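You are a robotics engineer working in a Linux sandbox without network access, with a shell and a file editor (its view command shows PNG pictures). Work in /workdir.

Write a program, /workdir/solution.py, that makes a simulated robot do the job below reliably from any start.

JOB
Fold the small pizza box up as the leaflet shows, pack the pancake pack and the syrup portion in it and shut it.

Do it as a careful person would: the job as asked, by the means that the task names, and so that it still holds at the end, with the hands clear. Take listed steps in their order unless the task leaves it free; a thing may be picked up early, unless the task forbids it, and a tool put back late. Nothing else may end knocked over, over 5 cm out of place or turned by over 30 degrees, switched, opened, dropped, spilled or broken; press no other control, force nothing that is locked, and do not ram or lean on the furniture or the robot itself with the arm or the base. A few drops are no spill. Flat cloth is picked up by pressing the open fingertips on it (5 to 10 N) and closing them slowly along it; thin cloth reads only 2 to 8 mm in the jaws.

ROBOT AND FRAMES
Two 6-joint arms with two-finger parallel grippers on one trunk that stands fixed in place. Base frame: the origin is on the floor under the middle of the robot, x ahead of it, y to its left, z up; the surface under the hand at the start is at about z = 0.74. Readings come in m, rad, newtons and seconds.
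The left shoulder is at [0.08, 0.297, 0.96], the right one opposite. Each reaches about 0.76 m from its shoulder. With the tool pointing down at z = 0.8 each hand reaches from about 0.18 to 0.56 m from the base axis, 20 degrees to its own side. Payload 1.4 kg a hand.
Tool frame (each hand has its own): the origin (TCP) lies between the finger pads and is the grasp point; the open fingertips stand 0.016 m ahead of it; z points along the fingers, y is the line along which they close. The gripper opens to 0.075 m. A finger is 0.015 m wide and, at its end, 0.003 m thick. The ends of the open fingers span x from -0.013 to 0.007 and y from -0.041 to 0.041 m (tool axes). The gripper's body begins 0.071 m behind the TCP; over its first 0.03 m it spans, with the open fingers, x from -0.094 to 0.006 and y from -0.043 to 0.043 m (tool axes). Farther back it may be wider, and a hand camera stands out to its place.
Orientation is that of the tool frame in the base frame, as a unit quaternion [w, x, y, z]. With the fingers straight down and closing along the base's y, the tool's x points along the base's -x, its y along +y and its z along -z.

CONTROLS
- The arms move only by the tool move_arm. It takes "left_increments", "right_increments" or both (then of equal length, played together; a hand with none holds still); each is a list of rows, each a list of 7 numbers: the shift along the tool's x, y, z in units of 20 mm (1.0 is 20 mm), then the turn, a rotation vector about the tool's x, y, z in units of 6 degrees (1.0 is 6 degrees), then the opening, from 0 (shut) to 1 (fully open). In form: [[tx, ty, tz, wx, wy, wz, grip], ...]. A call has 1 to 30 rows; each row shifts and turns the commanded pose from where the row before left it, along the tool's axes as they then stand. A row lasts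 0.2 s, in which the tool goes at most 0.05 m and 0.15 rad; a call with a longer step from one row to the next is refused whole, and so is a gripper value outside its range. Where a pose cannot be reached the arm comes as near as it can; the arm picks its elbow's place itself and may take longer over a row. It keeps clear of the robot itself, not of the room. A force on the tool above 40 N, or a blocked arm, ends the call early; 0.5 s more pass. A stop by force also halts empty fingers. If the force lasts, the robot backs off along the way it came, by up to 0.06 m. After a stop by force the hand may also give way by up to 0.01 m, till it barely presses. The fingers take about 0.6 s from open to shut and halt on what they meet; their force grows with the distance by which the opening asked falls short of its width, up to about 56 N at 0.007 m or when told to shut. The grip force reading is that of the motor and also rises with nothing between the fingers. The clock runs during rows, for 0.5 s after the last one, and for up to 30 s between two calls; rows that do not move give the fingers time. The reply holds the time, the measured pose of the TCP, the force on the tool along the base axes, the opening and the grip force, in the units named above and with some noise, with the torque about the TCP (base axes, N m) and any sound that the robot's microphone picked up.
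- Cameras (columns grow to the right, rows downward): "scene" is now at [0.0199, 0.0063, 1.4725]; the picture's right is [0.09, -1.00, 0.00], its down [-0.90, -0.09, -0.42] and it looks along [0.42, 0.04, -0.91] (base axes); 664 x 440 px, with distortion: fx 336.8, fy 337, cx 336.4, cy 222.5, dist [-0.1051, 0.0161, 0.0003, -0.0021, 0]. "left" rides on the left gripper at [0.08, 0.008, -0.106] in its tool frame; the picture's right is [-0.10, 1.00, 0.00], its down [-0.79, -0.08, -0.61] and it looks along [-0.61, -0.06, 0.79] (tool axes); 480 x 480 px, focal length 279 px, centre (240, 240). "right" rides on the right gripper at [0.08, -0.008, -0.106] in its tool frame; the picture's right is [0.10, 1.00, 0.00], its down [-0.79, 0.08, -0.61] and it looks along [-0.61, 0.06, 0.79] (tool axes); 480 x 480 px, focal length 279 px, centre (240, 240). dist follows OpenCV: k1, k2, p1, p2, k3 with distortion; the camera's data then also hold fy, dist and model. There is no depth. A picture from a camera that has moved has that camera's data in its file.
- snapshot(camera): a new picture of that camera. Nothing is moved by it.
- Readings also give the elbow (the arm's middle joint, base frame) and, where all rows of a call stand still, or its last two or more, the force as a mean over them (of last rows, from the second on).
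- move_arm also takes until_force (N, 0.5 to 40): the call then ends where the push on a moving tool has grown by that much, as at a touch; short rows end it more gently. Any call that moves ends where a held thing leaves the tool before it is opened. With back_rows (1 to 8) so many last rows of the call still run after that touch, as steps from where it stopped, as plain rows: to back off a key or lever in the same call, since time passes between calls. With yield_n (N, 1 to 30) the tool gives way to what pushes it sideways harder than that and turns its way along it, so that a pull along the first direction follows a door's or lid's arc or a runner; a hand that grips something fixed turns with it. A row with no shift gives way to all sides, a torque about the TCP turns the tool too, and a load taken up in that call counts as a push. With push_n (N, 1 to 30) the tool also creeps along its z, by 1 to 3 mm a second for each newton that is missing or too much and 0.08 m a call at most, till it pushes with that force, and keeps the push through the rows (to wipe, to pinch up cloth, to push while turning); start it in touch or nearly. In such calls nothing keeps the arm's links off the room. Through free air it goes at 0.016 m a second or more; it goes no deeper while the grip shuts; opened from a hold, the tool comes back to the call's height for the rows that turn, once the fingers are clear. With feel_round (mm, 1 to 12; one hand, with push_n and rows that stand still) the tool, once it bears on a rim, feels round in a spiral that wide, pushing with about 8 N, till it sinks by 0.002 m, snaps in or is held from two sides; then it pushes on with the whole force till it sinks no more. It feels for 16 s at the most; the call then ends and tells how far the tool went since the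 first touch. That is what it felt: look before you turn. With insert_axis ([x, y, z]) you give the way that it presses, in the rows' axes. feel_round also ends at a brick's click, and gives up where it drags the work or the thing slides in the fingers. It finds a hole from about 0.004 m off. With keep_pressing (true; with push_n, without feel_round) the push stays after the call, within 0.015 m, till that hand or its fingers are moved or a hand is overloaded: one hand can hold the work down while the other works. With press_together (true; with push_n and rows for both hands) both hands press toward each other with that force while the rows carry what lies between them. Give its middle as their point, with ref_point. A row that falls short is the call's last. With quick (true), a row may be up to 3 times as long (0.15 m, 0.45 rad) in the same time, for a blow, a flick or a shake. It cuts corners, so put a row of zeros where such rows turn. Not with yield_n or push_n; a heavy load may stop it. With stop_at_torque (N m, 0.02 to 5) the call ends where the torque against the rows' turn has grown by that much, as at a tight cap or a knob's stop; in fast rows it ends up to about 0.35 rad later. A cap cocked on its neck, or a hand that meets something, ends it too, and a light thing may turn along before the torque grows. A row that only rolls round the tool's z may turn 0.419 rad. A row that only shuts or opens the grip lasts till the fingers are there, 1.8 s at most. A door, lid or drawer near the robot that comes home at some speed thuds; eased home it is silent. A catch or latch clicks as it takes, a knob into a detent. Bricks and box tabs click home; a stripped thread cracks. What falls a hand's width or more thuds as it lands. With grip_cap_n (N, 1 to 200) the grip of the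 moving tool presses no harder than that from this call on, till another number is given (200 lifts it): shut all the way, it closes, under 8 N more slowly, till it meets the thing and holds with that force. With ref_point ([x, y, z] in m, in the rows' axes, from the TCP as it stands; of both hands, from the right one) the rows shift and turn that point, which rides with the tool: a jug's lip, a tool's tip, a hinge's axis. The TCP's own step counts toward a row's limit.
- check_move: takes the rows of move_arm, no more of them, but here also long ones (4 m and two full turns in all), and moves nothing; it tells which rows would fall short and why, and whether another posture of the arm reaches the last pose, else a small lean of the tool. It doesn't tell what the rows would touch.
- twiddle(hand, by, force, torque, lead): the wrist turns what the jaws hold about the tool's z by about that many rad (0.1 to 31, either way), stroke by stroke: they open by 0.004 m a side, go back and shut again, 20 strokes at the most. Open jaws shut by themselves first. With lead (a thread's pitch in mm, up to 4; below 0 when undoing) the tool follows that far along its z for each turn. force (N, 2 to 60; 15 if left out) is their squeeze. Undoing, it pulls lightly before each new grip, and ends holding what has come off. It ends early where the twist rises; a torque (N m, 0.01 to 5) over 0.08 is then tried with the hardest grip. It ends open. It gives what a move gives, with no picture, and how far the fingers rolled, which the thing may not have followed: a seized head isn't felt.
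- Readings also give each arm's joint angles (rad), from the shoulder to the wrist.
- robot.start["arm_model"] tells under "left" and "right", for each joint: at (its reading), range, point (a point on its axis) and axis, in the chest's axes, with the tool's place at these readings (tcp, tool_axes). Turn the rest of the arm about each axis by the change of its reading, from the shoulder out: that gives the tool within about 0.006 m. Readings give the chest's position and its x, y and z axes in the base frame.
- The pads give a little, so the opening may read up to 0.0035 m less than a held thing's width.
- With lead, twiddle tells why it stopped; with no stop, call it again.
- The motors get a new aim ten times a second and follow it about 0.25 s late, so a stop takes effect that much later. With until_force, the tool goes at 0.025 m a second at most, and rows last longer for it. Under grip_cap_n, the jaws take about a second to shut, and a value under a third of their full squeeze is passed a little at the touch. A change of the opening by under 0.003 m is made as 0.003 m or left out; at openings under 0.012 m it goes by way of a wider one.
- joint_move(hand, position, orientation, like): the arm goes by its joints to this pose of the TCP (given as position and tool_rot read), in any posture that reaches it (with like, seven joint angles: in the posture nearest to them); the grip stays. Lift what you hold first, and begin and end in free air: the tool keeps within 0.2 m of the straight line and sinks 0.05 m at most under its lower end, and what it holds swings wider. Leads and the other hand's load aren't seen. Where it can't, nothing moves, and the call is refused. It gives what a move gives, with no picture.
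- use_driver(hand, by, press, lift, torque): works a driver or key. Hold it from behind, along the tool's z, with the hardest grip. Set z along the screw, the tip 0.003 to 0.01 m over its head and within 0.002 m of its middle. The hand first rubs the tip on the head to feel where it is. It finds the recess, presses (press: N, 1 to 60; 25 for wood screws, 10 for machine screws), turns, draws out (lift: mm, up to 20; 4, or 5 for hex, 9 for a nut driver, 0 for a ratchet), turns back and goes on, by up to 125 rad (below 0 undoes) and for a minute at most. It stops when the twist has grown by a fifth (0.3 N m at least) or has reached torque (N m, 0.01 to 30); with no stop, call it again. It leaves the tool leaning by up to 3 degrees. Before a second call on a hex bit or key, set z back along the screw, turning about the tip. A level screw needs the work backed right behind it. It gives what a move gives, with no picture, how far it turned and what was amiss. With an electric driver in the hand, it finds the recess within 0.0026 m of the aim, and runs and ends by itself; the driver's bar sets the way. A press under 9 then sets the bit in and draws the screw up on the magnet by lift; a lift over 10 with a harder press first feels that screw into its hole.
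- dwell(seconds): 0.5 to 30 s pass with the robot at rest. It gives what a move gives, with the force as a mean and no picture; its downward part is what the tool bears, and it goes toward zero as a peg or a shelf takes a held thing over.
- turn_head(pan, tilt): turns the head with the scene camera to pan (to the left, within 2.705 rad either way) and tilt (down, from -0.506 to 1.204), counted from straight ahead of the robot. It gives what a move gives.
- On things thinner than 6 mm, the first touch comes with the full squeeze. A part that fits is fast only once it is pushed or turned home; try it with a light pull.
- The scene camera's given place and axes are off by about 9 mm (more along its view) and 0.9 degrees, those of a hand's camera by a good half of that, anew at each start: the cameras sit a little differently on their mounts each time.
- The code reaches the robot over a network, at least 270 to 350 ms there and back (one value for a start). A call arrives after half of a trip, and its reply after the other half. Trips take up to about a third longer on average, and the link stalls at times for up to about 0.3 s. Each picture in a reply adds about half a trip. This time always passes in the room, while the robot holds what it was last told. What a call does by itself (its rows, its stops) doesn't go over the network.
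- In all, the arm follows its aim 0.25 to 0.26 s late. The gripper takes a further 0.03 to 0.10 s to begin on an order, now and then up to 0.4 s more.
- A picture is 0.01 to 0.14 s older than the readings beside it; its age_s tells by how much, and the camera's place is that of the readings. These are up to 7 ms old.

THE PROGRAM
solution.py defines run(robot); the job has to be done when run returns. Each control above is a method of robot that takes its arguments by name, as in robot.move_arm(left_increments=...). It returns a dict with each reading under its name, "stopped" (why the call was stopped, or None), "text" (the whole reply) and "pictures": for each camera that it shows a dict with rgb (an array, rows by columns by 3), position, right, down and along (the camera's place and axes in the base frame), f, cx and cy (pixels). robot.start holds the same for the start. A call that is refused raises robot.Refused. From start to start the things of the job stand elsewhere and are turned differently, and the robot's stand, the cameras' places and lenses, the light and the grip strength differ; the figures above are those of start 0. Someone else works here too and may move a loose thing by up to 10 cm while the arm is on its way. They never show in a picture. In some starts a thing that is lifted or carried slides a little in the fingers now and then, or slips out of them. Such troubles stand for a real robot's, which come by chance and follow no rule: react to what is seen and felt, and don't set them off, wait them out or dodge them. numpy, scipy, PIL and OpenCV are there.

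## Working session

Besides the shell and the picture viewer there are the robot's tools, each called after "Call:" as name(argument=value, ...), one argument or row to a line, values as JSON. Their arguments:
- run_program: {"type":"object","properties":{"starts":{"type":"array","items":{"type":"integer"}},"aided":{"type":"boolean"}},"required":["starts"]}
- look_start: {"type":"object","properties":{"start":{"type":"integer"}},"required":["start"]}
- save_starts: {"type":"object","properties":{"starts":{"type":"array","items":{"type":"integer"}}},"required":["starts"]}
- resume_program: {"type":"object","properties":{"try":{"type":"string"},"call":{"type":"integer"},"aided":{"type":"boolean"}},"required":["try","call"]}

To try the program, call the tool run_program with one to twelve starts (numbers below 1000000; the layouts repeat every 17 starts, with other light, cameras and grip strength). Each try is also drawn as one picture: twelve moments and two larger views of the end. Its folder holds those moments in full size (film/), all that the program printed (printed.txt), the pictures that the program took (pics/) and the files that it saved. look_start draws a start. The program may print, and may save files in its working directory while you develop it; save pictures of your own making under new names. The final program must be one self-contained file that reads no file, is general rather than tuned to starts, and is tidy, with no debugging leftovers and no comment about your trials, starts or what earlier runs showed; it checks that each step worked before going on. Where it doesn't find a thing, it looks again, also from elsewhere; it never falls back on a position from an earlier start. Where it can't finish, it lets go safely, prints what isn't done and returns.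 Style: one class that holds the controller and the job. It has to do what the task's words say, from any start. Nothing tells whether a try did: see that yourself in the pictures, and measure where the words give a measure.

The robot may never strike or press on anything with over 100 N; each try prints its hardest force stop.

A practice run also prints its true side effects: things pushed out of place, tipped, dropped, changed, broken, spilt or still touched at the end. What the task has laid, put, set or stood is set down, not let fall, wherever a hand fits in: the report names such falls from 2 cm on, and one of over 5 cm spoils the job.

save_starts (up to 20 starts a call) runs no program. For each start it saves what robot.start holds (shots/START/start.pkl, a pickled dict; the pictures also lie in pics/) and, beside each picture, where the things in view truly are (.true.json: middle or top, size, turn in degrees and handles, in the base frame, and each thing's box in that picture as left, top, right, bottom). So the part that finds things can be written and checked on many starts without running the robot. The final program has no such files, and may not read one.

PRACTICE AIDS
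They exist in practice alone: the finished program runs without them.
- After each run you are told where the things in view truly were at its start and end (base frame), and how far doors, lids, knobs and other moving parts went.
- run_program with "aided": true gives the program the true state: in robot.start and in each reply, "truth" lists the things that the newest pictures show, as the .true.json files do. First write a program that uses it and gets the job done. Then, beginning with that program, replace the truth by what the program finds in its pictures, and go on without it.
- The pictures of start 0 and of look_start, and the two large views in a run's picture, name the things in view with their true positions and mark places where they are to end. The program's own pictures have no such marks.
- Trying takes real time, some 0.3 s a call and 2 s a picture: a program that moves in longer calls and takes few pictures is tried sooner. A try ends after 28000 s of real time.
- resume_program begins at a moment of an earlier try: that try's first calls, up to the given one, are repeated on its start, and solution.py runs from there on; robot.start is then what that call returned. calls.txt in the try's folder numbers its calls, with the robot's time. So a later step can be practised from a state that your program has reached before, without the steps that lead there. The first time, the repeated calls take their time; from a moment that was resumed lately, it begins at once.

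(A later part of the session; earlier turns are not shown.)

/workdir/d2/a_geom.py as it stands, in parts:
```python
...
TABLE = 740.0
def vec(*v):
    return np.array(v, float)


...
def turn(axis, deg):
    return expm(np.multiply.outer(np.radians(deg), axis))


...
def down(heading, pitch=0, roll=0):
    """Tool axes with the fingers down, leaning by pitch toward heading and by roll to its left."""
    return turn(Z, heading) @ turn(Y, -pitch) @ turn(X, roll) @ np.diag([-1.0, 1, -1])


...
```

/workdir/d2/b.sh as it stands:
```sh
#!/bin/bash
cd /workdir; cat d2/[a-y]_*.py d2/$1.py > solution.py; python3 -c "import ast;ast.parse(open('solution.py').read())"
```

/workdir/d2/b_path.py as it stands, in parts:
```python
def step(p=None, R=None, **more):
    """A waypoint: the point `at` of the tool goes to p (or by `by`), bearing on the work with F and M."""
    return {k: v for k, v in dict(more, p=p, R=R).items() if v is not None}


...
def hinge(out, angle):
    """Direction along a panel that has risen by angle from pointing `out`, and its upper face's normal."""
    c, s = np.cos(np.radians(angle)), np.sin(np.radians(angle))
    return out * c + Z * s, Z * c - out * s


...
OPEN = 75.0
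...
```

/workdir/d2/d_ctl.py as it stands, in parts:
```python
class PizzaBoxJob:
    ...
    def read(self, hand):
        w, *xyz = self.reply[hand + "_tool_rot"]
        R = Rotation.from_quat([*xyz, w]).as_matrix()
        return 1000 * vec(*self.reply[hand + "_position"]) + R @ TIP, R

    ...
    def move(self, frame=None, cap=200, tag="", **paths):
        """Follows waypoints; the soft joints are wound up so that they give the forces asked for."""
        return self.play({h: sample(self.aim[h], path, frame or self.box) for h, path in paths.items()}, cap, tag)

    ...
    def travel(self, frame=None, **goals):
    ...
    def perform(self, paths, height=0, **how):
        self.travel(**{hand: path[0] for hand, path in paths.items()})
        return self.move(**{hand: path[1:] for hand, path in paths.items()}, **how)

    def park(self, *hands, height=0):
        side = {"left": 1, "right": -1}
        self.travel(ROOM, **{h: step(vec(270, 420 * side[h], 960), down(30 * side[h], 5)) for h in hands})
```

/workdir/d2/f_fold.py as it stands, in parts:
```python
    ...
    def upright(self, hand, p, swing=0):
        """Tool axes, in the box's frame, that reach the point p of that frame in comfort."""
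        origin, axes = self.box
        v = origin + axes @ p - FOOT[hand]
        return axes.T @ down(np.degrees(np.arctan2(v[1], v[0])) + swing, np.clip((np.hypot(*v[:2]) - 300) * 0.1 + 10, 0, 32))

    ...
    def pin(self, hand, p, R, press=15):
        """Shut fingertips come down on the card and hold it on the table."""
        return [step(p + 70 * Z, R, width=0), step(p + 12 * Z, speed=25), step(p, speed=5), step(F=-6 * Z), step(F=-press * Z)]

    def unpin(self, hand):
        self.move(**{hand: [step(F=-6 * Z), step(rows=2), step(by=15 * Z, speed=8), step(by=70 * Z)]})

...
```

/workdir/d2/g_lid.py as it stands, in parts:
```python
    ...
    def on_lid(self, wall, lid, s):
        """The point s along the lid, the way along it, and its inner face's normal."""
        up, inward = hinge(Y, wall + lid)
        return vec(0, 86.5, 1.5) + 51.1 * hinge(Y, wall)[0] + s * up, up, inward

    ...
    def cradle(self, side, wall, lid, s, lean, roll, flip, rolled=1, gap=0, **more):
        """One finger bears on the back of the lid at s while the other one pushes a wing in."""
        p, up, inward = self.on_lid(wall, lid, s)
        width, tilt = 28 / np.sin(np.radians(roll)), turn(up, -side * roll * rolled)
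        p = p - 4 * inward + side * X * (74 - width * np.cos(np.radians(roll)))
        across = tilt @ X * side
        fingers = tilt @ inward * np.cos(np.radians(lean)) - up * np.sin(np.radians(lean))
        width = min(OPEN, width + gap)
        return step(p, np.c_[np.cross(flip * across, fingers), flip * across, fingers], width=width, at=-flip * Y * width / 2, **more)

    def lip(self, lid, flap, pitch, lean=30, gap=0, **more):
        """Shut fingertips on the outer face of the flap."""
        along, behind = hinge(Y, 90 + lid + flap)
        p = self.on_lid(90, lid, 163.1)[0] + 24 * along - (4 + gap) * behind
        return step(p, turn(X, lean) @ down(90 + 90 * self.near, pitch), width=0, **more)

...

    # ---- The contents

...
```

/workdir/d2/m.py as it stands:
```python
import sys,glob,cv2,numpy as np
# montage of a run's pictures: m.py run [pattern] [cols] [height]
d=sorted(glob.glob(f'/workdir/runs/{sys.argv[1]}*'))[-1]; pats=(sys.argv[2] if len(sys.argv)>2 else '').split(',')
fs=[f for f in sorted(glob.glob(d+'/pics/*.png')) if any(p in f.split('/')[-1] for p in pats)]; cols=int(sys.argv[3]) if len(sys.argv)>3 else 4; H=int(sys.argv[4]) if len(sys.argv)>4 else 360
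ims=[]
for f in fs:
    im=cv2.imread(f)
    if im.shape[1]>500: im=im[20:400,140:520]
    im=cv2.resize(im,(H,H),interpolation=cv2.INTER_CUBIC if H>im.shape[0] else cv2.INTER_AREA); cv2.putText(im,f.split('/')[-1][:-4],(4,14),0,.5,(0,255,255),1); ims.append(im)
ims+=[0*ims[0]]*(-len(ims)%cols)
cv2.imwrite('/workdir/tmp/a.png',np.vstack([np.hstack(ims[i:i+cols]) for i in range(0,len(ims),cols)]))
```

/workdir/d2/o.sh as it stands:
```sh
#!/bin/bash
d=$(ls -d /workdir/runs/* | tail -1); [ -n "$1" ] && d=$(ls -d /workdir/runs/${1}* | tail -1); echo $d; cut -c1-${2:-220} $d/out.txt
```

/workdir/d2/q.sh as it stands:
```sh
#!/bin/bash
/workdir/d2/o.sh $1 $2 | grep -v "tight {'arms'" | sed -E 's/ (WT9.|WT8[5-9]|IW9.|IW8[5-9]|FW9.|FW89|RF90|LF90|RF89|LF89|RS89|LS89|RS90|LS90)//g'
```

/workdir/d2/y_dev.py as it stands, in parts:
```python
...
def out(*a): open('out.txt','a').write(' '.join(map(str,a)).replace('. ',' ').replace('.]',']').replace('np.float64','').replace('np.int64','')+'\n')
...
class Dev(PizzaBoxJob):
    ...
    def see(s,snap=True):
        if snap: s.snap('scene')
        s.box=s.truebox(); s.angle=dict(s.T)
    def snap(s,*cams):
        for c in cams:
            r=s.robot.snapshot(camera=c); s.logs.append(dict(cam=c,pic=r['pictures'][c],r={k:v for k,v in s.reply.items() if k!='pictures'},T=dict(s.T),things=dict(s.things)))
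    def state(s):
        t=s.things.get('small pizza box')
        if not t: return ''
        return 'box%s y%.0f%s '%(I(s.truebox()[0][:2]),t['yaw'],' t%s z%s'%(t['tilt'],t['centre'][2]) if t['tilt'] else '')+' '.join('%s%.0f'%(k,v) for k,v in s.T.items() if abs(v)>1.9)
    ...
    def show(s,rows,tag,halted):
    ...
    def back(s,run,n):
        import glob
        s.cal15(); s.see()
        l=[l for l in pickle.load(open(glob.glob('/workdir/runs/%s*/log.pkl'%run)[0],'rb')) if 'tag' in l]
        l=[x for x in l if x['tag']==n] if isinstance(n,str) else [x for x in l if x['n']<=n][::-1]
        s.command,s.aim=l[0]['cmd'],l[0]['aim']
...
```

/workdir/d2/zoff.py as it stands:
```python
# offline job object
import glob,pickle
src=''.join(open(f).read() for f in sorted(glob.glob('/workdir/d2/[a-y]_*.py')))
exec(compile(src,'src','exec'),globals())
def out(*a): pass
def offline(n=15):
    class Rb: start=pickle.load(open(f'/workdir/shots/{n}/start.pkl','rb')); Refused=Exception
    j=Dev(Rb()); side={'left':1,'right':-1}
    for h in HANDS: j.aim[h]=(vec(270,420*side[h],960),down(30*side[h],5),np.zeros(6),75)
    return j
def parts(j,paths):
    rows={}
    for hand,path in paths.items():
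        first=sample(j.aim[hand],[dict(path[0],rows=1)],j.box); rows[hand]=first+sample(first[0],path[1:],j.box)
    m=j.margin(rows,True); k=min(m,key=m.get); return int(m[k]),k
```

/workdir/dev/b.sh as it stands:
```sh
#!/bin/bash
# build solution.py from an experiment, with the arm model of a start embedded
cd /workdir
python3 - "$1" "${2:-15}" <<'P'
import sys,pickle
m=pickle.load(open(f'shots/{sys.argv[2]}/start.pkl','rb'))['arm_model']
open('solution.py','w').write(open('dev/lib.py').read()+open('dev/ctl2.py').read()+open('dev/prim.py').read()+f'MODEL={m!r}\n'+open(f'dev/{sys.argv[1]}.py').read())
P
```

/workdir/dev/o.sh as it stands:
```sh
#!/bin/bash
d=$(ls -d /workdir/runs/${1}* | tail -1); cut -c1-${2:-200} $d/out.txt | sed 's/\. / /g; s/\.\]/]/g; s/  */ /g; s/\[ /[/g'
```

View /workdir/tmp/a.png

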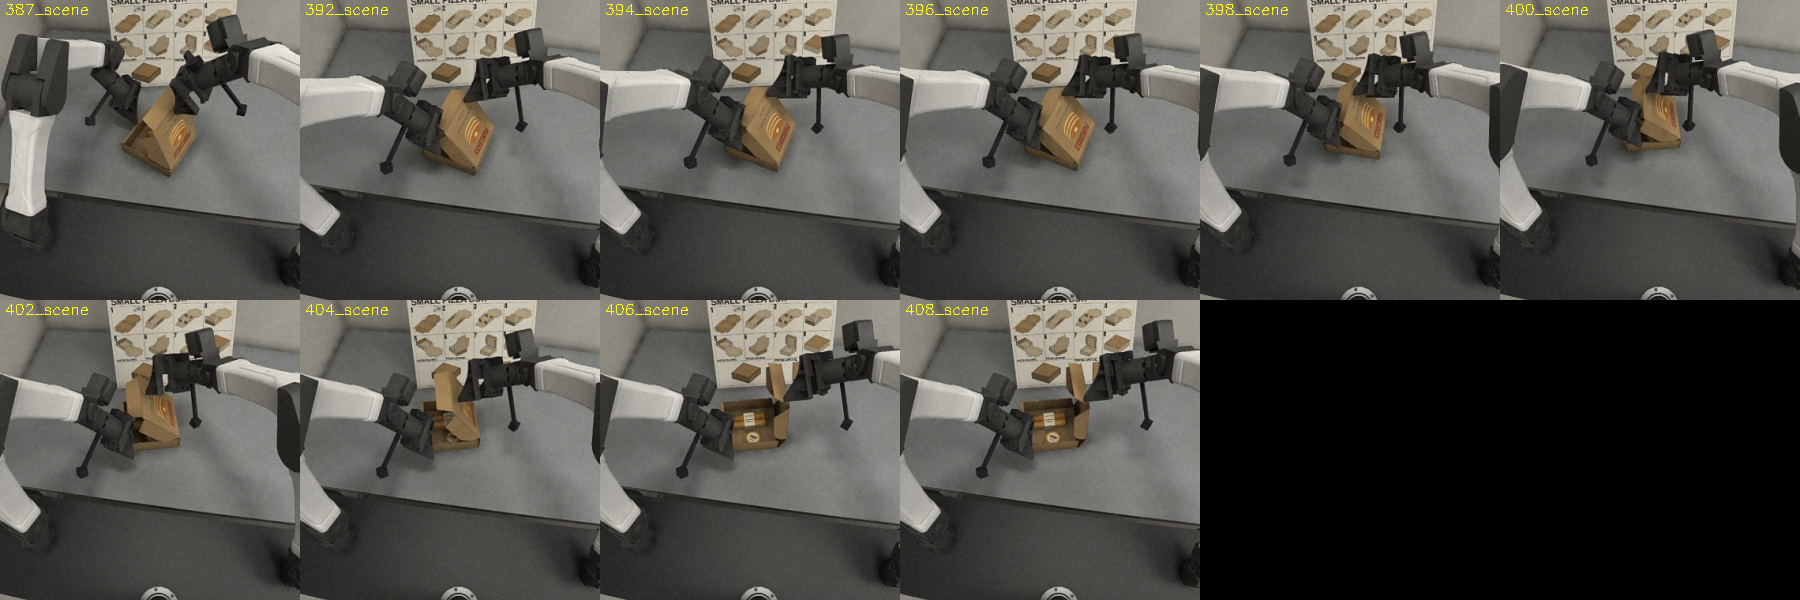

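```bash
cd /workdir; sed -i 's/width, tilt = 28 \/ np.sin(np.radians(roll))/width, tilt = 33 \/ np.sin(np.radians(roll))/' d2/g_lid.py
cat > tmp/f6.py <<'E'
exec(open('/workdir/d2/zoff.py').read()); j=offline(); import time
k=lambda a:'%d%s'%(a[0],'A' if a[1]=='arms' else a[1][1][0])
j.angle['FL']=60
for c in ((413,60),(400,20)):
 for yaw in (145,156):
  j.box=(vec(*c,TABLE),turn(Z,yaw))
  print(c,yaw)
  for ro in (28,36,45): print(' R',ro,[k(parts(j,{'right':[j.cradle(-1,90,l,125,ln-d,ro,-1) for l,d in ((34,0),(60,25))]})) for ln in (-10,0,10,20,30)])
  for ro in (35,50,62): print(' L',ro,[k(parts(j,{'right':[j.cradle(-1,90,l,125,10-d,30,-1) for l,d in ((34,0),(60,25))],'left':[j.cradle(1,90,l,125,ln-d,ro,1) for l,d in ((34,0),(60,25))]})) for ln in (25,40,55,70)])
E
python3 tmp/f6.py
```

```text
(413, 60) 145
 R 28 ['49t', '74t', '99t', '99j', '-15r']
 R 36 ['45t', '68t', '92t', '31r', '-88r']
 R 45 ['38j', '56j', '46j', '-65r', '-178r']
 L 35 ['72p', '70A', '68A', '68A']
 L 50 ['42j', '60p', '75A', '72A']
 L 62 ['18j', '39j', '62p', '65A']
(413, 60) 156
 R 28 ['49t', '74t', '98j', '4r', '-104r']
 R 36 ['45t', '66j', '18r', '-93r', '-194r']
 R 45 ['19j', '-43r', '-107r', '-208r', '-297r']
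 L 35 ['77A', '70A', '62A', '65A']
 L 50 ['44p', '54j', '72j', '72A']
 L 62 ['18j', '27j', '48p', '65A']
(400, 20) 145
 R 28 ['49t', '74t', '99t', '104j', '61j']
 R 36 ['45t', '68t', '89j', '66j', '-10r']
 R 45 ['33j', '53j', '46j', '0r', '-104r']
 L 35 ['60p', '70A', '65A', '68A']
 L 50 ['32p', '49p', '74p', '72A']
 L 62 ['17p', '30p', '51p', '65A']
(400, 20) 156
 R 28 ['49t', '74t', '98j', '62j', '-18r']
 R 36 ['42j', '64j', '43j', '-18r', '-111r']
 R 45 ['-6j', '-31j', '-46j', '-136r', '-216r']
 L 35 ['56j', '70A', '59A', '60A']
 L 50 ['32p', '44p', '65p', '72A']
 L 62 ['12p', '20p', '37p', '63p']
```

```bash
cd /workdir; cat > d2/e19.py <<'E'
def experiment(j):
    j.back('070',28); F=lambda l,x=0:1.*hinge(Y,90+l)[1]+x*X
    far=lambda l,x=0,**k:j.cradle(-1,90,l,128,5-(l-34),29,-1,F=F(l,x),**k)
    near=lambda l,x=0,**k:j.cradle(1,90,l,128,50-(l-34),45,1,F=F(l,-x),**k)
    j.move(tag='cradle',right=[far(34,rolled=.4,gap=30,speed=8)]); j.see()
    j.unpin('left'); j.see(); out(j.state())
    first=near(34,gap=30,rolled=.7)
    j.perform({'left':[dict(first,p=first['p']-30*hinge(Y,124)[1],F=0*X),dict(first,speed=10)]},tag='near'); j.see(); j.snap('left','right')
    j.move(tag='close',right=[far(34,2,rows=5),far(34,4,rows=3)],left=[near(34,2,rows=5),near(34,4,rows=3)]); j.snap('scene','left','right')
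    for l in (42,50,60):
        j.move(tag='L%d'%l,right=[far(l,4,rows=3)],left=[near(l,4,rows=3)]); j.snap('scene')
    j.move(tag='off',left=[near(60,gap=30,rows=4)],right=[far(60,gap=30,rows=4)]); j.snap('scene')
    j.move(tag='off',left=[step(by=vec(20,20,50))]); j.see()
    j.move(tag='off',right=[far(45,gap=30,rolled=.5,speed=5)]); j.see()
    j.move(tag='off',right=[far(30,gap=30,rolled=.5,speed=5)]); j.see()
E
d2/b.sh e19
```

```text
(no output)
```

Call:
resume_program(
  try="070_start15",
  call=316,
  aided=true,
)

```text
start 15: the program ran to its end; ended at 933 s after 28 calls; force stops 0; side effects: none; picture: runs/074_start15/film.png
truly, at the start (base frame, m): small pizza box middle [0.366, 0.077, 0.741], turned -177.0 degrees; pancake pack middle [0.451, 0.386, 0.751], turned 76.0 degrees; small pizza box inside top [0.366, 0.075, 0.743], turned -177.0 degrees; syrup portion middle [0.339, -0.407, 0.749], turned 131.0 degrees; small pizza box lid flap middle [0.384, -0.244, 0.741], turned to 0.0 degrees (shut 90.0, open 0.0); small pizza box right lid wing middle [0.282, -0.151, 0.741], turned to 0.0 degrees (shut 90.0, open 0.0); small pizza box inner wall middle [0.356, 0.246, 0.741], turned to -0.0 degrees (shut 90.0, open 0.0); small pizza box wall top middle [0.358, 0.218, 0.741], turned to -0.0 degrees (shut 90.0, open 0.0); small pizza box lid middle [0.378, -0.142, 0.741], turned to 0.0 degrees (shut 90.0, open 0.0); small pizza box right front ear middle [0.252, 0.183, 0.741], turned to -0.0 degrees (shut 90.0, open 0.0); small pizza box front wall middle [0.359, 0.189, 0.741], turned to -0.0 degrees (shut 90.0, open 0.0); small pizza box left lid wing middle [0.475, -0.14, 0.741], turned to 0.0 degrees (shut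 90.0, open 0.0)
truly, at the end (base frame, m): small pizza box middle [0.417, 0.083, 0.741], turned 155.0 degrees; syrup portion middle [0.374, 0.094, 0.752], turned -144.0 degrees; small pizza box right lid wing middle [0.344, 0.111, 0.825], turned to 87.0 degrees (shut 90.0, open 0.0); small pizza box lid middle [0.409, 0.065, 0.839], turned to 54.6 degrees (shut 90.0, open 0.0); small pizza box left lid wing middle [0.486, 0.045, 0.825], turned to 86.9 degrees (shut 90.0, open 0.0); small pizza box lid flap middle [0.445, 0.143, 0.877], turned to 59.2 degrees (shut 90.0, open 0.0); small pizza box right side middle [0.343, 0.117, 0.767], turned to 89.1 degrees (shut 90.0, open 0.0); small pizza box left side middle [0.491, 0.048, 0.767], turned to 89.1 degrees (shut 90.0, open 0.0); small pizza box back wall middle [0.381, 0.004, 0.767], turned to 90.4 degrees (shut 90.0, open 0.0); small pizza box wall top middle [0.452, 0.158, 0.793], turned to 88.0 degrees (shut 90.0, open 0.0); small pizza box left front ear middle [0.5, 0.136, 0.767], turned to 89.6 degrees (shut 90.0, open 0.0); small pizza box inner wall middle [0.451, 0.155, 0.768], turned to 91.2 degrees (shut 90.0, open 0.0); small pizza box front wall middle [0.454, 0.161, 0.767], turned to 89.4 degrees (shut 90.0, open 0.0); leaflet middle [0.764, 0.061, 0.873], turned -78.0 degrees
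truly, parts that move: small pizza box lid flap turns from 90 (shut) to 0 (open) degrees: 0 at the start, 0 to 59.5 on the way, 59.2 at the end; small pizza box right lid wing turns from 90 (shut) to 0 (open) degrees: 0 at the start, 0 to 120.8 on the way, 87 at the end; small pizza box inner wall turns from 90 (shut) to 0 (open) degrees: -0 at the start, -0 to 91.2 on the way, 91.2 at the end; small pizza box wall top turns from 90 (shut) to 0 (open) degrees: -0 at the start, -0 to 88 on the way, 88 at the end; small pizza box lid turns from 90 (shut) to 0 (open) degrees: 0 at the start, 0 to 54.9 on the way, 54.6 at the end; small pizza box right front ear turns from 90 (shut) to 0 (open) degrees: -0 at the start, -0 to 89.6 on the way, 89.6 at the end; small pizza box front wall turns from 90 (shut) to 0 (open) degrees: -0 at the start, -0 to 89.4 on the way, 89.4 at the end; small pizza box left lid wing turns from 90 (shut) to 0 (open) degrees: 0 at the start, 0 to 104.1 on the way, 86.9 at the end
```

```bash
cd /workdir; d2/q.sh | tail -40; python3 d2/m.py 074 left,right,scene 6 300
```

```text
/workdir/runs/074_start15
cradle[2] r[-50 9 163] e[1 -3 6] F[2 2 -1] w75/0 | box[413 60] y156 LB90 BW90 LID32 RW72 LW73 FL59 
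box[413 60] y156 LB90 BW90 LID32 RW72 LW73 FL59
near[7] l[73 1 152] e[0 -1 2] F[1 -1 -2] w75/0 | box[415 64] y154 RB90 LB90 BW90 LID32 RW72 LW73 FL59 
close[11] r[-45 1 158] e[-1 -3 7] F[0 -4 0] w68/1 l[58 -2 149] e[1 -6 -3] F[-3 -1 0] w47/1 | box[417 76] y154 RB90 LB90 BW90 LID36 RW105 LW80 FL59 
L42[15] r[-46 -12 150] e[-2 -4 10] F[1 -3 -3] w68/0 l[55 -13 141] e[-3 -4 1] F[-1 -1 -1] w47/0 | box[418 77] y155 RB90 LB90 BW90 LID40 RW110 LW81 FL59 
L50[17] r[-47 -25 140] e[-3 -6 15] F[2 -1 -2] w68/0 l[48 -19 135] e[-10 1 10] F[-3 -1 -1] w47/1 | box[421 82] y156 RB90 LB90 BW90 LID40 RW119 LW81 FL59 
L60[19] r[-37 -38 114] e[8 -7 8] F[2 2 -1] w68/1 l[48 -32 115] e[-10 -1 9] F[-3 -1 -1] w47/1 | box[420 83] y156 RB90 LB90 BW90 LID52 RW121 LW104 FL59 
off[21] l[67 -36 99] e[-1 0 2] F[1 0 -1] w75/0 r[-46 -33 103] e[1 -2 -1] F[-2 -1 0] w75/0 | box[417 83] y155 RB90 LB90 BW90 LID55 RW87 LW87 FL59 
off[23] l[89 -15 147] e[1 1 0] F[0 0 1] w75/0 | box[417 83] y155 RB90 LB90 BW90 LID55 RW87 LW87 FL59 
off[25] r[-50 -8 133] e[0 0 -6] F[-2 -2 0] w75/0 | box[417 83] y155 RB90 LB90 BW90 LID55 RW87 LW87 FL59 
off[27] r[-50 13 158] e[1 -5 -3] F[1 2 -1] w75/0 | box[417 83] y155 RB90 LB90 BW90 LID55 RW87 LW87 FL59 
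```

View /workdir/tmp/a.png

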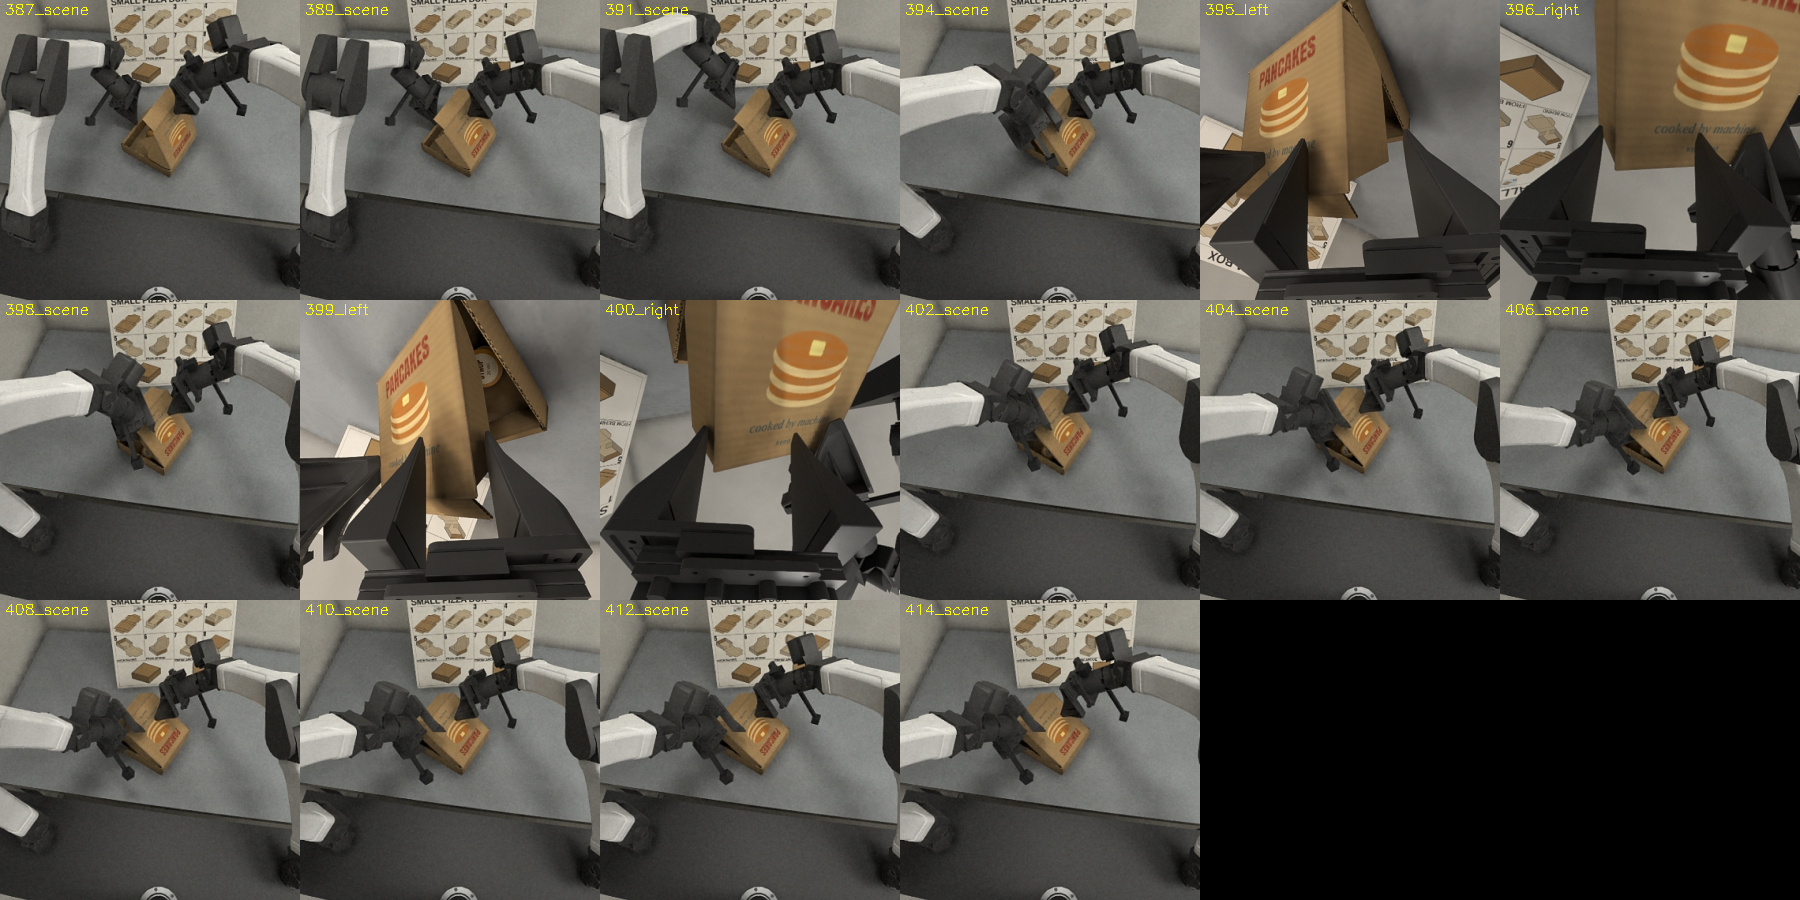

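```bash
cd /workdir; python3 - <<'E'
s=open('d2/g_lid.py').read()
a=s.index('    def lip('); b=s.index('    # ---- The contents')
s=s[:a]+'''    def lip(self, lid, pitch, gap=0, roll=27, **more):
        """One finger bears on the top of the lid while the other one pushes the flap in."""
        p, up, inward = self.on_lid(90, lid, 163.1)
        width = 60 + min(gap, 15)
        R = turn(X, roll + lid - 90) @ down(90 + 90 * self.near, pitch)
        return step(p - 3 * inward + (gap - width + 5) * up, R, width=width, at=-self.near * Y * -width / 2, **more)

    def backstop(self, pitch, gap=0, **more):
        """The open fingertips stand behind the back wall."""
        return step(vec(0, 93 + gap, 28), down(-90, pitch), width=OPEN, **more)

'''+s[b:]
s=s.replace('at=-self.near * Y * -width / 2','at=-self.near * Y * width / 2')
open('d2/g_lid.py','w').write(s)
E
cat > tmp/f6.py <<'E'
exec(open('/workdir/d2/zoff.py').read()); j=offline(); import time
k=lambda a:'%d%s'%(a[0],'A' if a[1]=='arms' else a[1][1][0])
for l in (55,80):
  s=j.lip(l,10); print(s['p'],s['p']+s['R']@(-2*s['at']),s['R'][:,2]*100,s['R'][:,0]*100,j.on_lid(90,l,163.1)[0])
for c in ((417,83),(400,20)):
 for yaw in (145,156,170):
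  j.box=(vec(*c,TABLE),turn(Z,yaw))
  print(c,yaw,[k(parts(j,{'right':[j.backstop(p)]*2,'left':[j.lip(55,q,25),j.lip(82,q)]})) for p in (35,45) for q in (0,15)])
E
python3 tmp/f6.py
```

```text
[  0.  -0. 117.] [ -0. -60. 125.] [-17. -14. -98.] [ 98.  -2. -17.] [  0. -47. 146.]
[  0. -19.  74.] [ -0. -77.  57.] [-17.  29. -94.] [ 98.   5. -17.] [  0. -74.  81.]
(417, 83) 145 ['44j', '47A', '33t', '33t']
(417, 83) 156 ['42j', '50A', '33t', '33t']
(417, 83) 170 ['40j', '54A', '33t', '33t']
(400, 20) 145 ['27j', '47A', '27j', '33t']
(400, 20) 156 ['26j', '51A', '26j', '33t']
(400, 20) 170 ['26j', '54A', '26j', '33t']
```

```bash
cd /workdir; cat > d2/e21.py <<'E'
def experiment(j):
    j.back('074',28); l0=j.angle['LID']
    j.perform({'right':[j.backstop(36,25),j.backstop(36,2,speed=8)]},tag='stop'); j.see()
    first=j.lip(l0,15,30)
    j.perform({'left':[dict(first,p=first['p']+35*Z),dict(first,speed=10)]},tag='lip'); j.see(); j.snap('left','right')
    F=lambda l,f:2*hinge(Y,90+l)[1]+f*Y
    j.move(tag='in',left=[j.lip(l0+3,15,rows=6,F=F(l0,2)),j.lip(l0+5,15,rows=3,F=F(l0,5))],right=[j.backstop(36,rows=6,F=-2*Y),j.backstop(36,rows=3,F=-5*Y)]); j.snap('scene','left')
    for l in (70,77,83):
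        j.move(tag='L%d'%l,left=[j.lip(l,15,rows=3,F=F(l,5))]); j.snap('scene')
    j.snap('left')
    j.move(tag='off',left=[j.lip(83,15,20,rows=4),step(by=50*Z)],right=[j.backstop(36,20,rows=4),step(by=vec(0,20,60))]); j.see()
    j.park('right')
    j.perform({'left':j.pin('left',vec(0,-55,56),j.upright('left',vec(0,-55,56)),8)},tag='home'); j.see()
    j.move(tag='home',left=[step(F=-14*Z)]); j.see()
    j.unpin('left'); j.park('left'); j.see(); out(j.state())
    j.reply=j.robot.dwell(seconds=20); j.see(); j.show({},'dwell',0)
E
d2/b.sh e21
```

```text
(no output)
```

Call:
resume_program(
  try="074_start15",
  call=344,
  aided=true,
)

```text
start 15: the program ran to its end; ended at 1001 s after 32 calls; force stops 0; side effects: none; picture: runs/075_start15/film.png
truly, at the start (base frame, m): small pizza box middle [0.366, 0.077, 0.741], turned -177.0 degrees; pancake pack middle [0.451, 0.386, 0.751], turned 76.0 degrees; small pizza box inside top [0.366, 0.075, 0.743], turned -177.0 degrees; syrup portion middle [0.339, -0.407, 0.749], turned 131.0 degrees; small pizza box lid flap middle [0.384, -0.244, 0.741], turned to 0.0 degrees (shut 90.0, open 0.0); small pizza box right lid wing middle [0.282, -0.151, 0.741], turned to 0.0 degrees (shut 90.0, open 0.0); small pizza box inner wall middle [0.356, 0.246, 0.741], turned to -0.0 degrees (shut 90.0, open 0.0); small pizza box wall top middle [0.358, 0.218, 0.741], turned to -0.0 degrees (shut 90.0, open 0.0); small pizza box lid middle [0.378, -0.142, 0.741], turned to 0.0 degrees (shut 90.0, open 0.0); small pizza box right front ear middle [0.252, 0.183, 0.741], turned to -0.0 degrees (shut 90.0, open 0.0); small pizza box front wall middle [0.359, 0.189, 0.741], turned to -0.0 degrees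 (shut 90.0, open 0.0); small pizza box left lid wing middle [0.475, -0.14, 0.741], turned to 0.0 degrees (shut 90.0, open 0.0)
truly, at the end (base frame, m): small pizza box middle [0.423, 0.094, 0.741], turned 155.0 degrees; small pizza box right front ear middle [0.41, 0.192, 0.767], turned to 89.6 degrees (shut 90.0, open 0.0); small pizza box lid flap middle [0.462, 0.178, 0.804], turned to 24.4 degrees (shut 90.0, open 0.0); small pizza box wall top middle [0.458, 0.17, 0.793], turned to 88.0 degrees (shut 90.0, open 0.0); small pizza box right lid wing middle [0.351, 0.125, 0.782], turned to 87.7 degrees (shut 90.0, open 0.0); small pizza box right side middle [0.348, 0.129, 0.767], turned to 89.1 degrees (shut 90.0, open 0.0); small pizza box front wall middle [0.459, 0.173, 0.767], turned to 89.4 degrees (shut 90.0, open 0.0); small pizza box inner wall middle [0.456, 0.166, 0.768], turned to 91.2 degrees (shut 90.0, open 0.0); small pizza box lid middle [0.419, 0.087, 0.801], turned to 86.7 degrees (shut 90.0, open 0.0)
truly, parts that move: small pizza box lid flap turns from 90 (shut) to 0 (open) degrees: 0 at the start, 0 to 120.4 on the way, 24.4 at the end; small pizza box right lid wing turns from 90 (shut) to 0 (open) degrees: 0 at the start, 0 to 120.8 on the way, 87.7 at the end; small pizza box inner wall turns from 90 (shut) to 0 (open) degrees: -0 at the start, -0 to 91.2 on the way, 91.2 at the end; small pizza box wall top turns from 90 (shut) to 0 (open) degrees: -0 at the start, -0 to 88 on the way, 88 at the end; small pizza box lid turns from 90 (shut) to 0 (open) degrees: 0 at the start, 0 to 88.6 on the way, 86.7 at the end; small pizza box right front ear turns from 90 (shut) to 0 (open) degrees: -0 at the start, -0 to 89.6 on the way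, 89.6 at the end; small pizza box front wall turns from 90 (shut) to 0 (open) degrees: -0 at the start, -0 to 89.5 on the way, 89.4 at the end; small pizza box left lid wing turns from 90 (shut) to 0 (open) degrees: 0 at the start, 0 to 104.1 on the way, 86.9 at the end
```

```bash
cd /workdir; d2/q.sh | tail -40; python3 d2/m.py 075 left,right,scene 6 300
```

```text
/workdir/runs/075_start15
stop[3] r[1 95 30] e[1 0 2] F[-1 -1 -1] w75/0 | box[417 83] y155 RB90 LB90 BW90 LID55 RW87 LW87 FL59 
lip[6] l[0 -48 136] e[0 1 4] F[0 0 0] w75/0 | box[417 83] y155 RB90 LB90 BW90 LID55 RW87 LW87 FL59 
in[10] l[0 -30 114] e[0 5 3] F[-2 3 -1] w60/2 r[0 86 33] e[0 -7 5] F[-1 -4 0] w75/0 | box[419 87] y155 RB90 LB90 BW90 LID58 RW87 LW87 FL112 
L70[13] l[0 -35 93] e[0 9 4] F[1 2 -2] w60/1 | box[420 87] y155 RB90 LB90 BW90 LID65 RW87 LW87 FL118 
L77[15] l[1 -38 77] e[1 9 4] F[-1 1 -2] w60/2 | box[420 87] y155 RB90 LB90 BW90 LID72 RW87 LW87 FL120 
L83[17] l[1 -39 63] e[1 9 4] F[0 2 -2] w60/2 | box[420 87] y155 RB90 LB90 BW90 LID78 RW88 LW87 FL120 
off[20] l[1 -58 107] e[1 3 0] F[0 0 1] w75/0 r[2 131 86] e[2 -2 -2] F[0 1 1] w75/0 | box[423 95] y155 RB90 LB90 BW85 LID69 RW87 LW87 FL82 
home[24] l[-3 -57 61] e[-3 -2 5] F[-1 0 -9] | box[423 94] y155 RB90 LB90 BW90 LID88 RW88 LW87 FL21 
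home[26] l[-1 -56 57] e[-2 0 1] F[1 0 -13] | box[423 94] y155 RB90 LB90 BW90 LID89 RW88 LW87 FL2 
box[423 94] y155 RB90 LB90 BW88 LID87 RW88 LW87 FL24
dwell[32] | box[423 94] y155 RB90 LB90 BW88 LID87 RW88 LW87 FL24 
```

View /workdir/tmp/a.png

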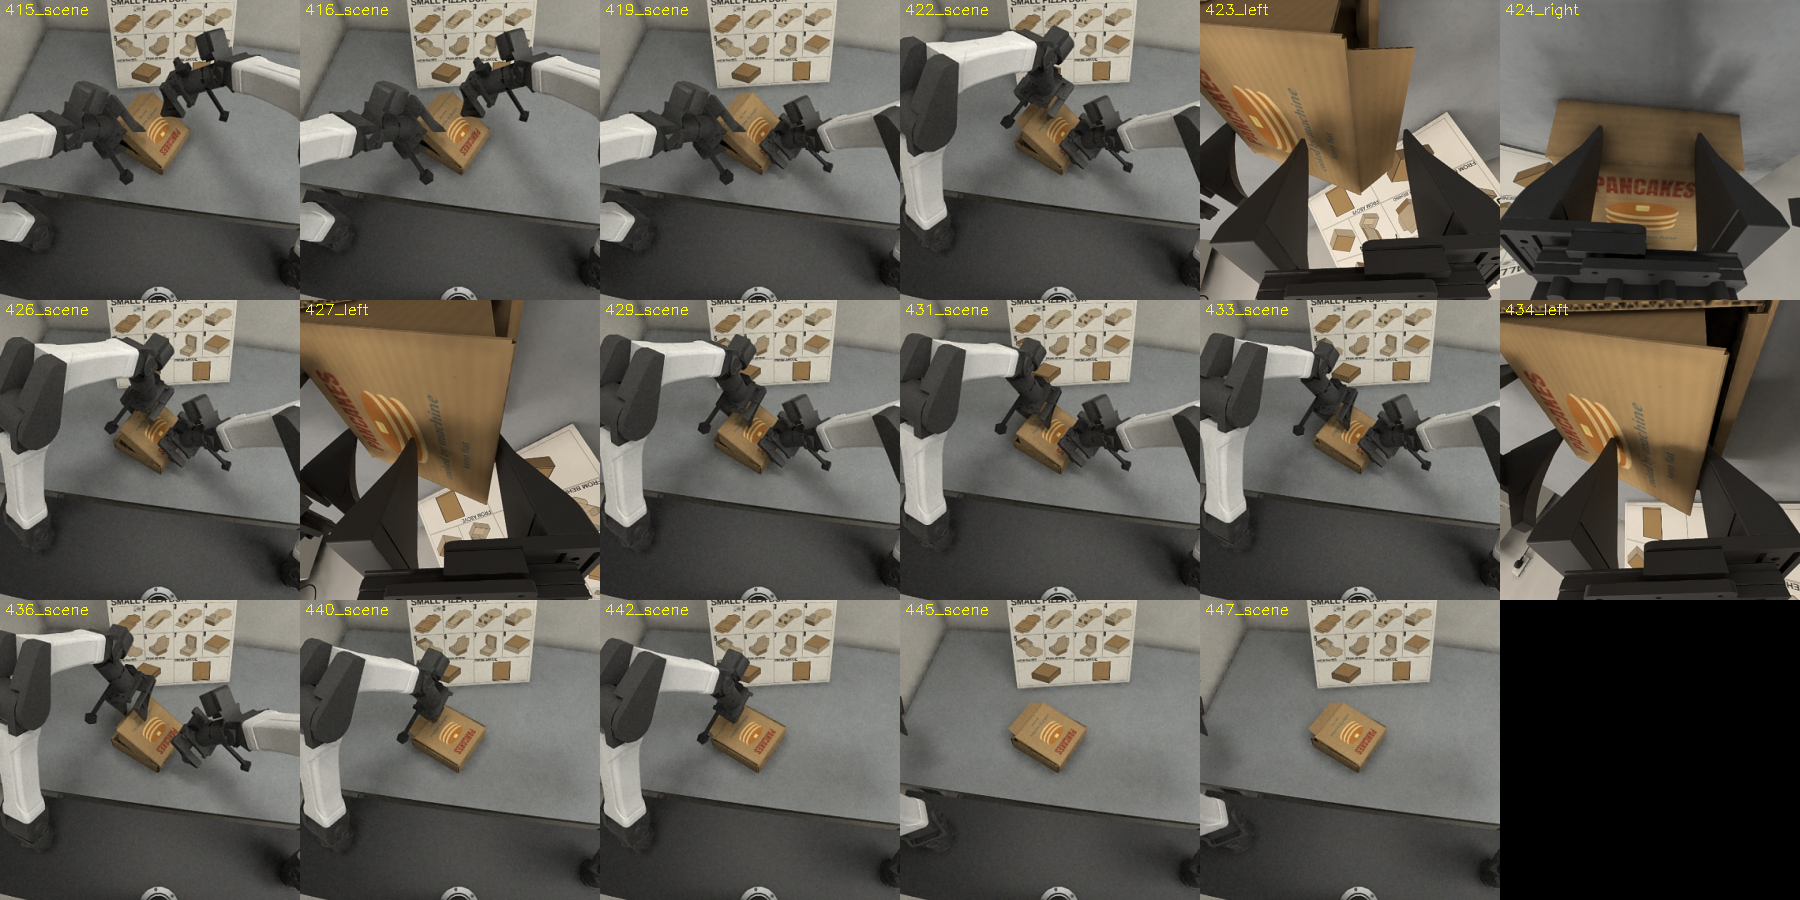

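```bash
cd /workdir; cat > d2/e21.py <<'E'
def experiment(j):
    j.back('075',17)
    F=lambda l,f,n=2:n*hinge(Y,90+l)[1]+f*Y
    j.move(tag='L88',left=[j.lip(88,15,rows=3,F=F(88,4,4))]); j.snap('scene')
    j.move(tag='roll',left=[j.lip(90,15,roll=10,rows=5,F=F(90,1,6))]); j.snap('scene')
    j.move(tag='roll',left=[j.lip(90,15,roll=0,rows=3,F=F(90,0,12))]); j.snap('scene','left')
    j.move(tag='off',left=[step(F=-4*Z),step(rows=2),step(by=50*Z,speed=10)],right=[j.backstop(36,20,rows=4),step(by=vec(0,20,60))]); j.see()
    j.park('right'); j.park('left'); j.see(); out(j.state())
    j.reply=j.robot.dwell(seconds=20); j.see(); j.show({},'dwell',0)
    j.travel(left=step(vec(20,-100,110),down(150,10),width=75)); j.snap('left')
    j.travel(left=step(vec(60,0,110),down(180,20),width=75)); j.snap('left'); j.park('left')
E
d2/b.sh e21
```

```text
(no output)
```

Call:
resume_program(
  try="075_start15",
  call=361,
  aided=true,
)

```text
start 15: the program ran to its end; ended at 1010 s after 20 calls; force stops 0; side effects: none; picture: runs/076_start15/film.png
truly, at the start (base frame, m): small pizza box middle [0.366, 0.077, 0.741], turned -177.0 degrees; pancake pack middle [0.451, 0.386, 0.751], turned 76.0 degrees; small pizza box inside top [0.366, 0.075, 0.743], turned -177.0 degrees; syrup portion middle [0.339, -0.407, 0.749], turned 131.0 degrees; small pizza box lid flap middle [0.384, -0.244, 0.741], turned to 0.0 degrees (shut 90.0, open 0.0); small pizza box right lid wing middle [0.282, -0.151, 0.741], turned to 0.0 degrees (shut 90.0, open 0.0); small pizza box inner wall middle [0.356, 0.246, 0.741], turned to -0.0 degrees (shut 90.0, open 0.0); small pizza box wall top middle [0.358, 0.218, 0.741], turned to -0.0 degrees (shut 90.0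, open 0.0); small pizza box lid middle [0.378, -0.142, 0.741], turned to 0.0 degrees (shut 90.0, open 0.0); small pizza box right front ear middle [0.252, 0.183, 0.741], turned to -0.0 degrees (shut 90.0, open 0.0); small pizza box front wall middle [0.359, 0.189, 0.741], turned to -0.0 degrees (shut 90.0, open 0.0); small pizza box left lid wing middle [0.475, -0.14, 0.741], turned to 0.0 degrees (shut 90.0, open 0.0)
truly, at the end (base frame, m): small pizza box middle [0.421, 0.088, 0.741], turned 155.0 degrees; small pizza box lid flap middle [0.455, 0.158, 0.824], turned to 71.0 degrees (shut 90.0, open 0.0); small pizza box right lid wing middle [0.349, 0.119, 0.799], turned to 87.4 degrees (shut 90.0, open 0.0); small pizza box wall top middle [0.457, 0.164, 0.793], turned to 88.0 degrees (shut 90.0, open 0.0); small pizza box right side middle [0.347, 0.123, 0.767], turned to 89.1 degrees (shut 90.0, open 0.0); small pizza box front wall middle [0.458, 0.167, 0.767], turned to 89.4 degrees (shut 90.0, open 0.0); small pizza box inner wall middle [0.455, 0.16, 0.768], turned to 91.2 degrees (shut 90.0, open 0.0); small pizza box lid middle [0.416, 0.077, 0.817], turned to 76.7 degrees (shut 90.0, open 0.0)
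truly, parts that move: small pizza box lid flap turns from 90 (shut) to 0 (open) degrees: 0 at the start, 0 to 120.4 on the way, 71 at the end; small pizza box right lid wing turns from 90 (shut) to 0 (open) degrees: 0 at the start, 0 to 87.7 on the way, 87.4 at the end; small pizza box inner wall turns from 90 (shut) to 0 (open) degrees: -0 at the start, -0 to 91.2 on the way, 91.2 at the end; small pizza box wall top turns from 90 (shut) to 0 (open) degrees: -0 at the start, -0 to 88 on the way, 88 at the end; small pizza box lid turns from 90 (shut) to 0 (open) degrees: 0 at the start, 0 to 84.6 on the way, 76.7 at the end; small pizza box right front ear turns from 90 (shut) to 0 (open) degrees: -0 at the start, -0 to 89.6 on the way, 89.6 at the end; small pizza box front wall turns from 90 (shut) to 0 (open) degrees: -0 at the start, -0 to 89.4 on the way, 89.4 at the end; small pizza box left lid wing turns from 90 (shut) to 0 (open) degrees: 0 at the start, 0 to 87.7 on the way, 87.4 at the end
```

```bash
cd /workdir; d2/q.sh | tail -40; python3 d2/m.py 076 left,right,scene 6 300
```

```text
/workdir/runs/076_start15
L88[2] l[3 -37 49] e[3 12 2] F[-1 0 -3] w60/1 | box[420 89] y155 BW90 LID85 RW88 LW88 FL120 
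roll[4] l[4 -39 59] e[4 12 9] F[0 2 -9] w62/12 r[5 -1 1] | box[420 90] y155 BW90 LID82 RW88 LW88 FL118 
roll[6] l[4 -38 66] e[4 13 10] F[0 6 -17] w64/23 r[8 -1 1] | box[420 90] y155 BW88 LID81 RW88 LW88 FL114 
off[9] l[1 -49 104] e[1 3 -1] F[1 0 1] w60/0 r[1 133 85] e[1 0 -3] F[-1 0 0] w75/0 | box[421 88] y155 BW86 LID77 RW87 LW87 FL71 
box[421 88] y155 BW86 LID77 RW87 LW87 FL71
dwell[15] | box[421 88] y155 BW86 LID77 RW87 LW87 FL71 
```

View /workdir/tmp/a.png

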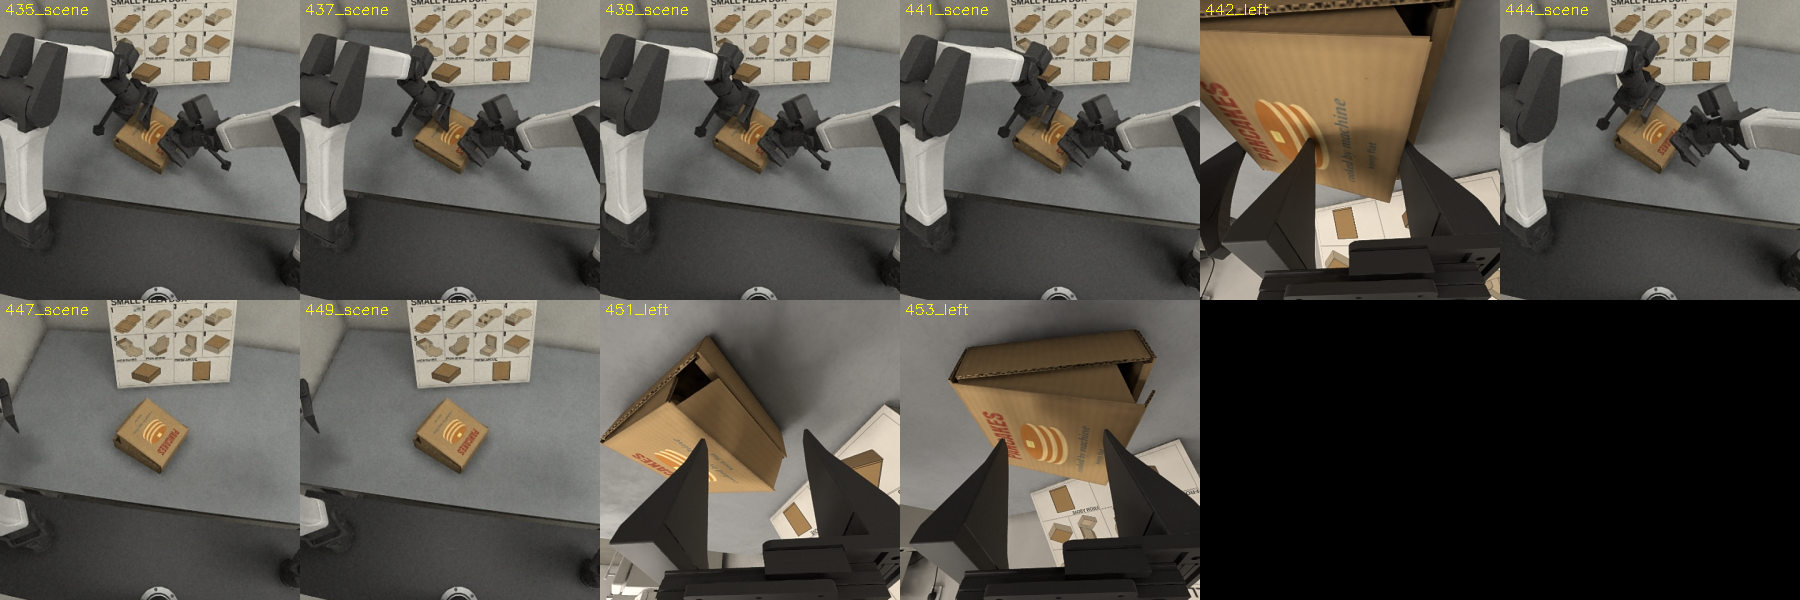

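```bash
cd /workdir; cat > d2/e21.py <<'E'
def experiment(j):
    j.back('075',17)
    F=lambda l,f,n=2:n*hinge(Y,90+l)[1]+f*Y
    j.move(tag='L85',left=[j.lip(85,15,rows=3,F=F(85,0,3))]); j.snap('scene')
    j.move(tag='roll',left=[j.lip(86,15,15,roll=12,rows=4,F=F(86,0,4))]); j.snap('scene')
    j.move(tag='roll',left=[j.lip(90,15,15,roll=-3,rows=4,F=F(90,0,6)),step(F=-12*Z,rows=3)]); j.snap('scene','left')
    j.move(tag='off',left=[step(F=-4*Z),step(rows=2),step(by=50*Z,speed=10)],right=[j.backstop(36,20,rows=4),step(by=vec(0,20,60))]); j.see()
    j.park('right'); j.park('left'); j.see(); out(j.state())
    j.reply=j.robot.dwell(seconds=20); j.see(); j.show({},'dwell',0)
    j.travel(left=step(vec(20,-100,110),down(150,10),width=75)); j.snap('left')
    j.travel(left=step(vec(60,0,110),down(180,20),width=75)); j.snap('left'); j.park('left')
E
d2/b.sh e21
```

```text
(no output)
```

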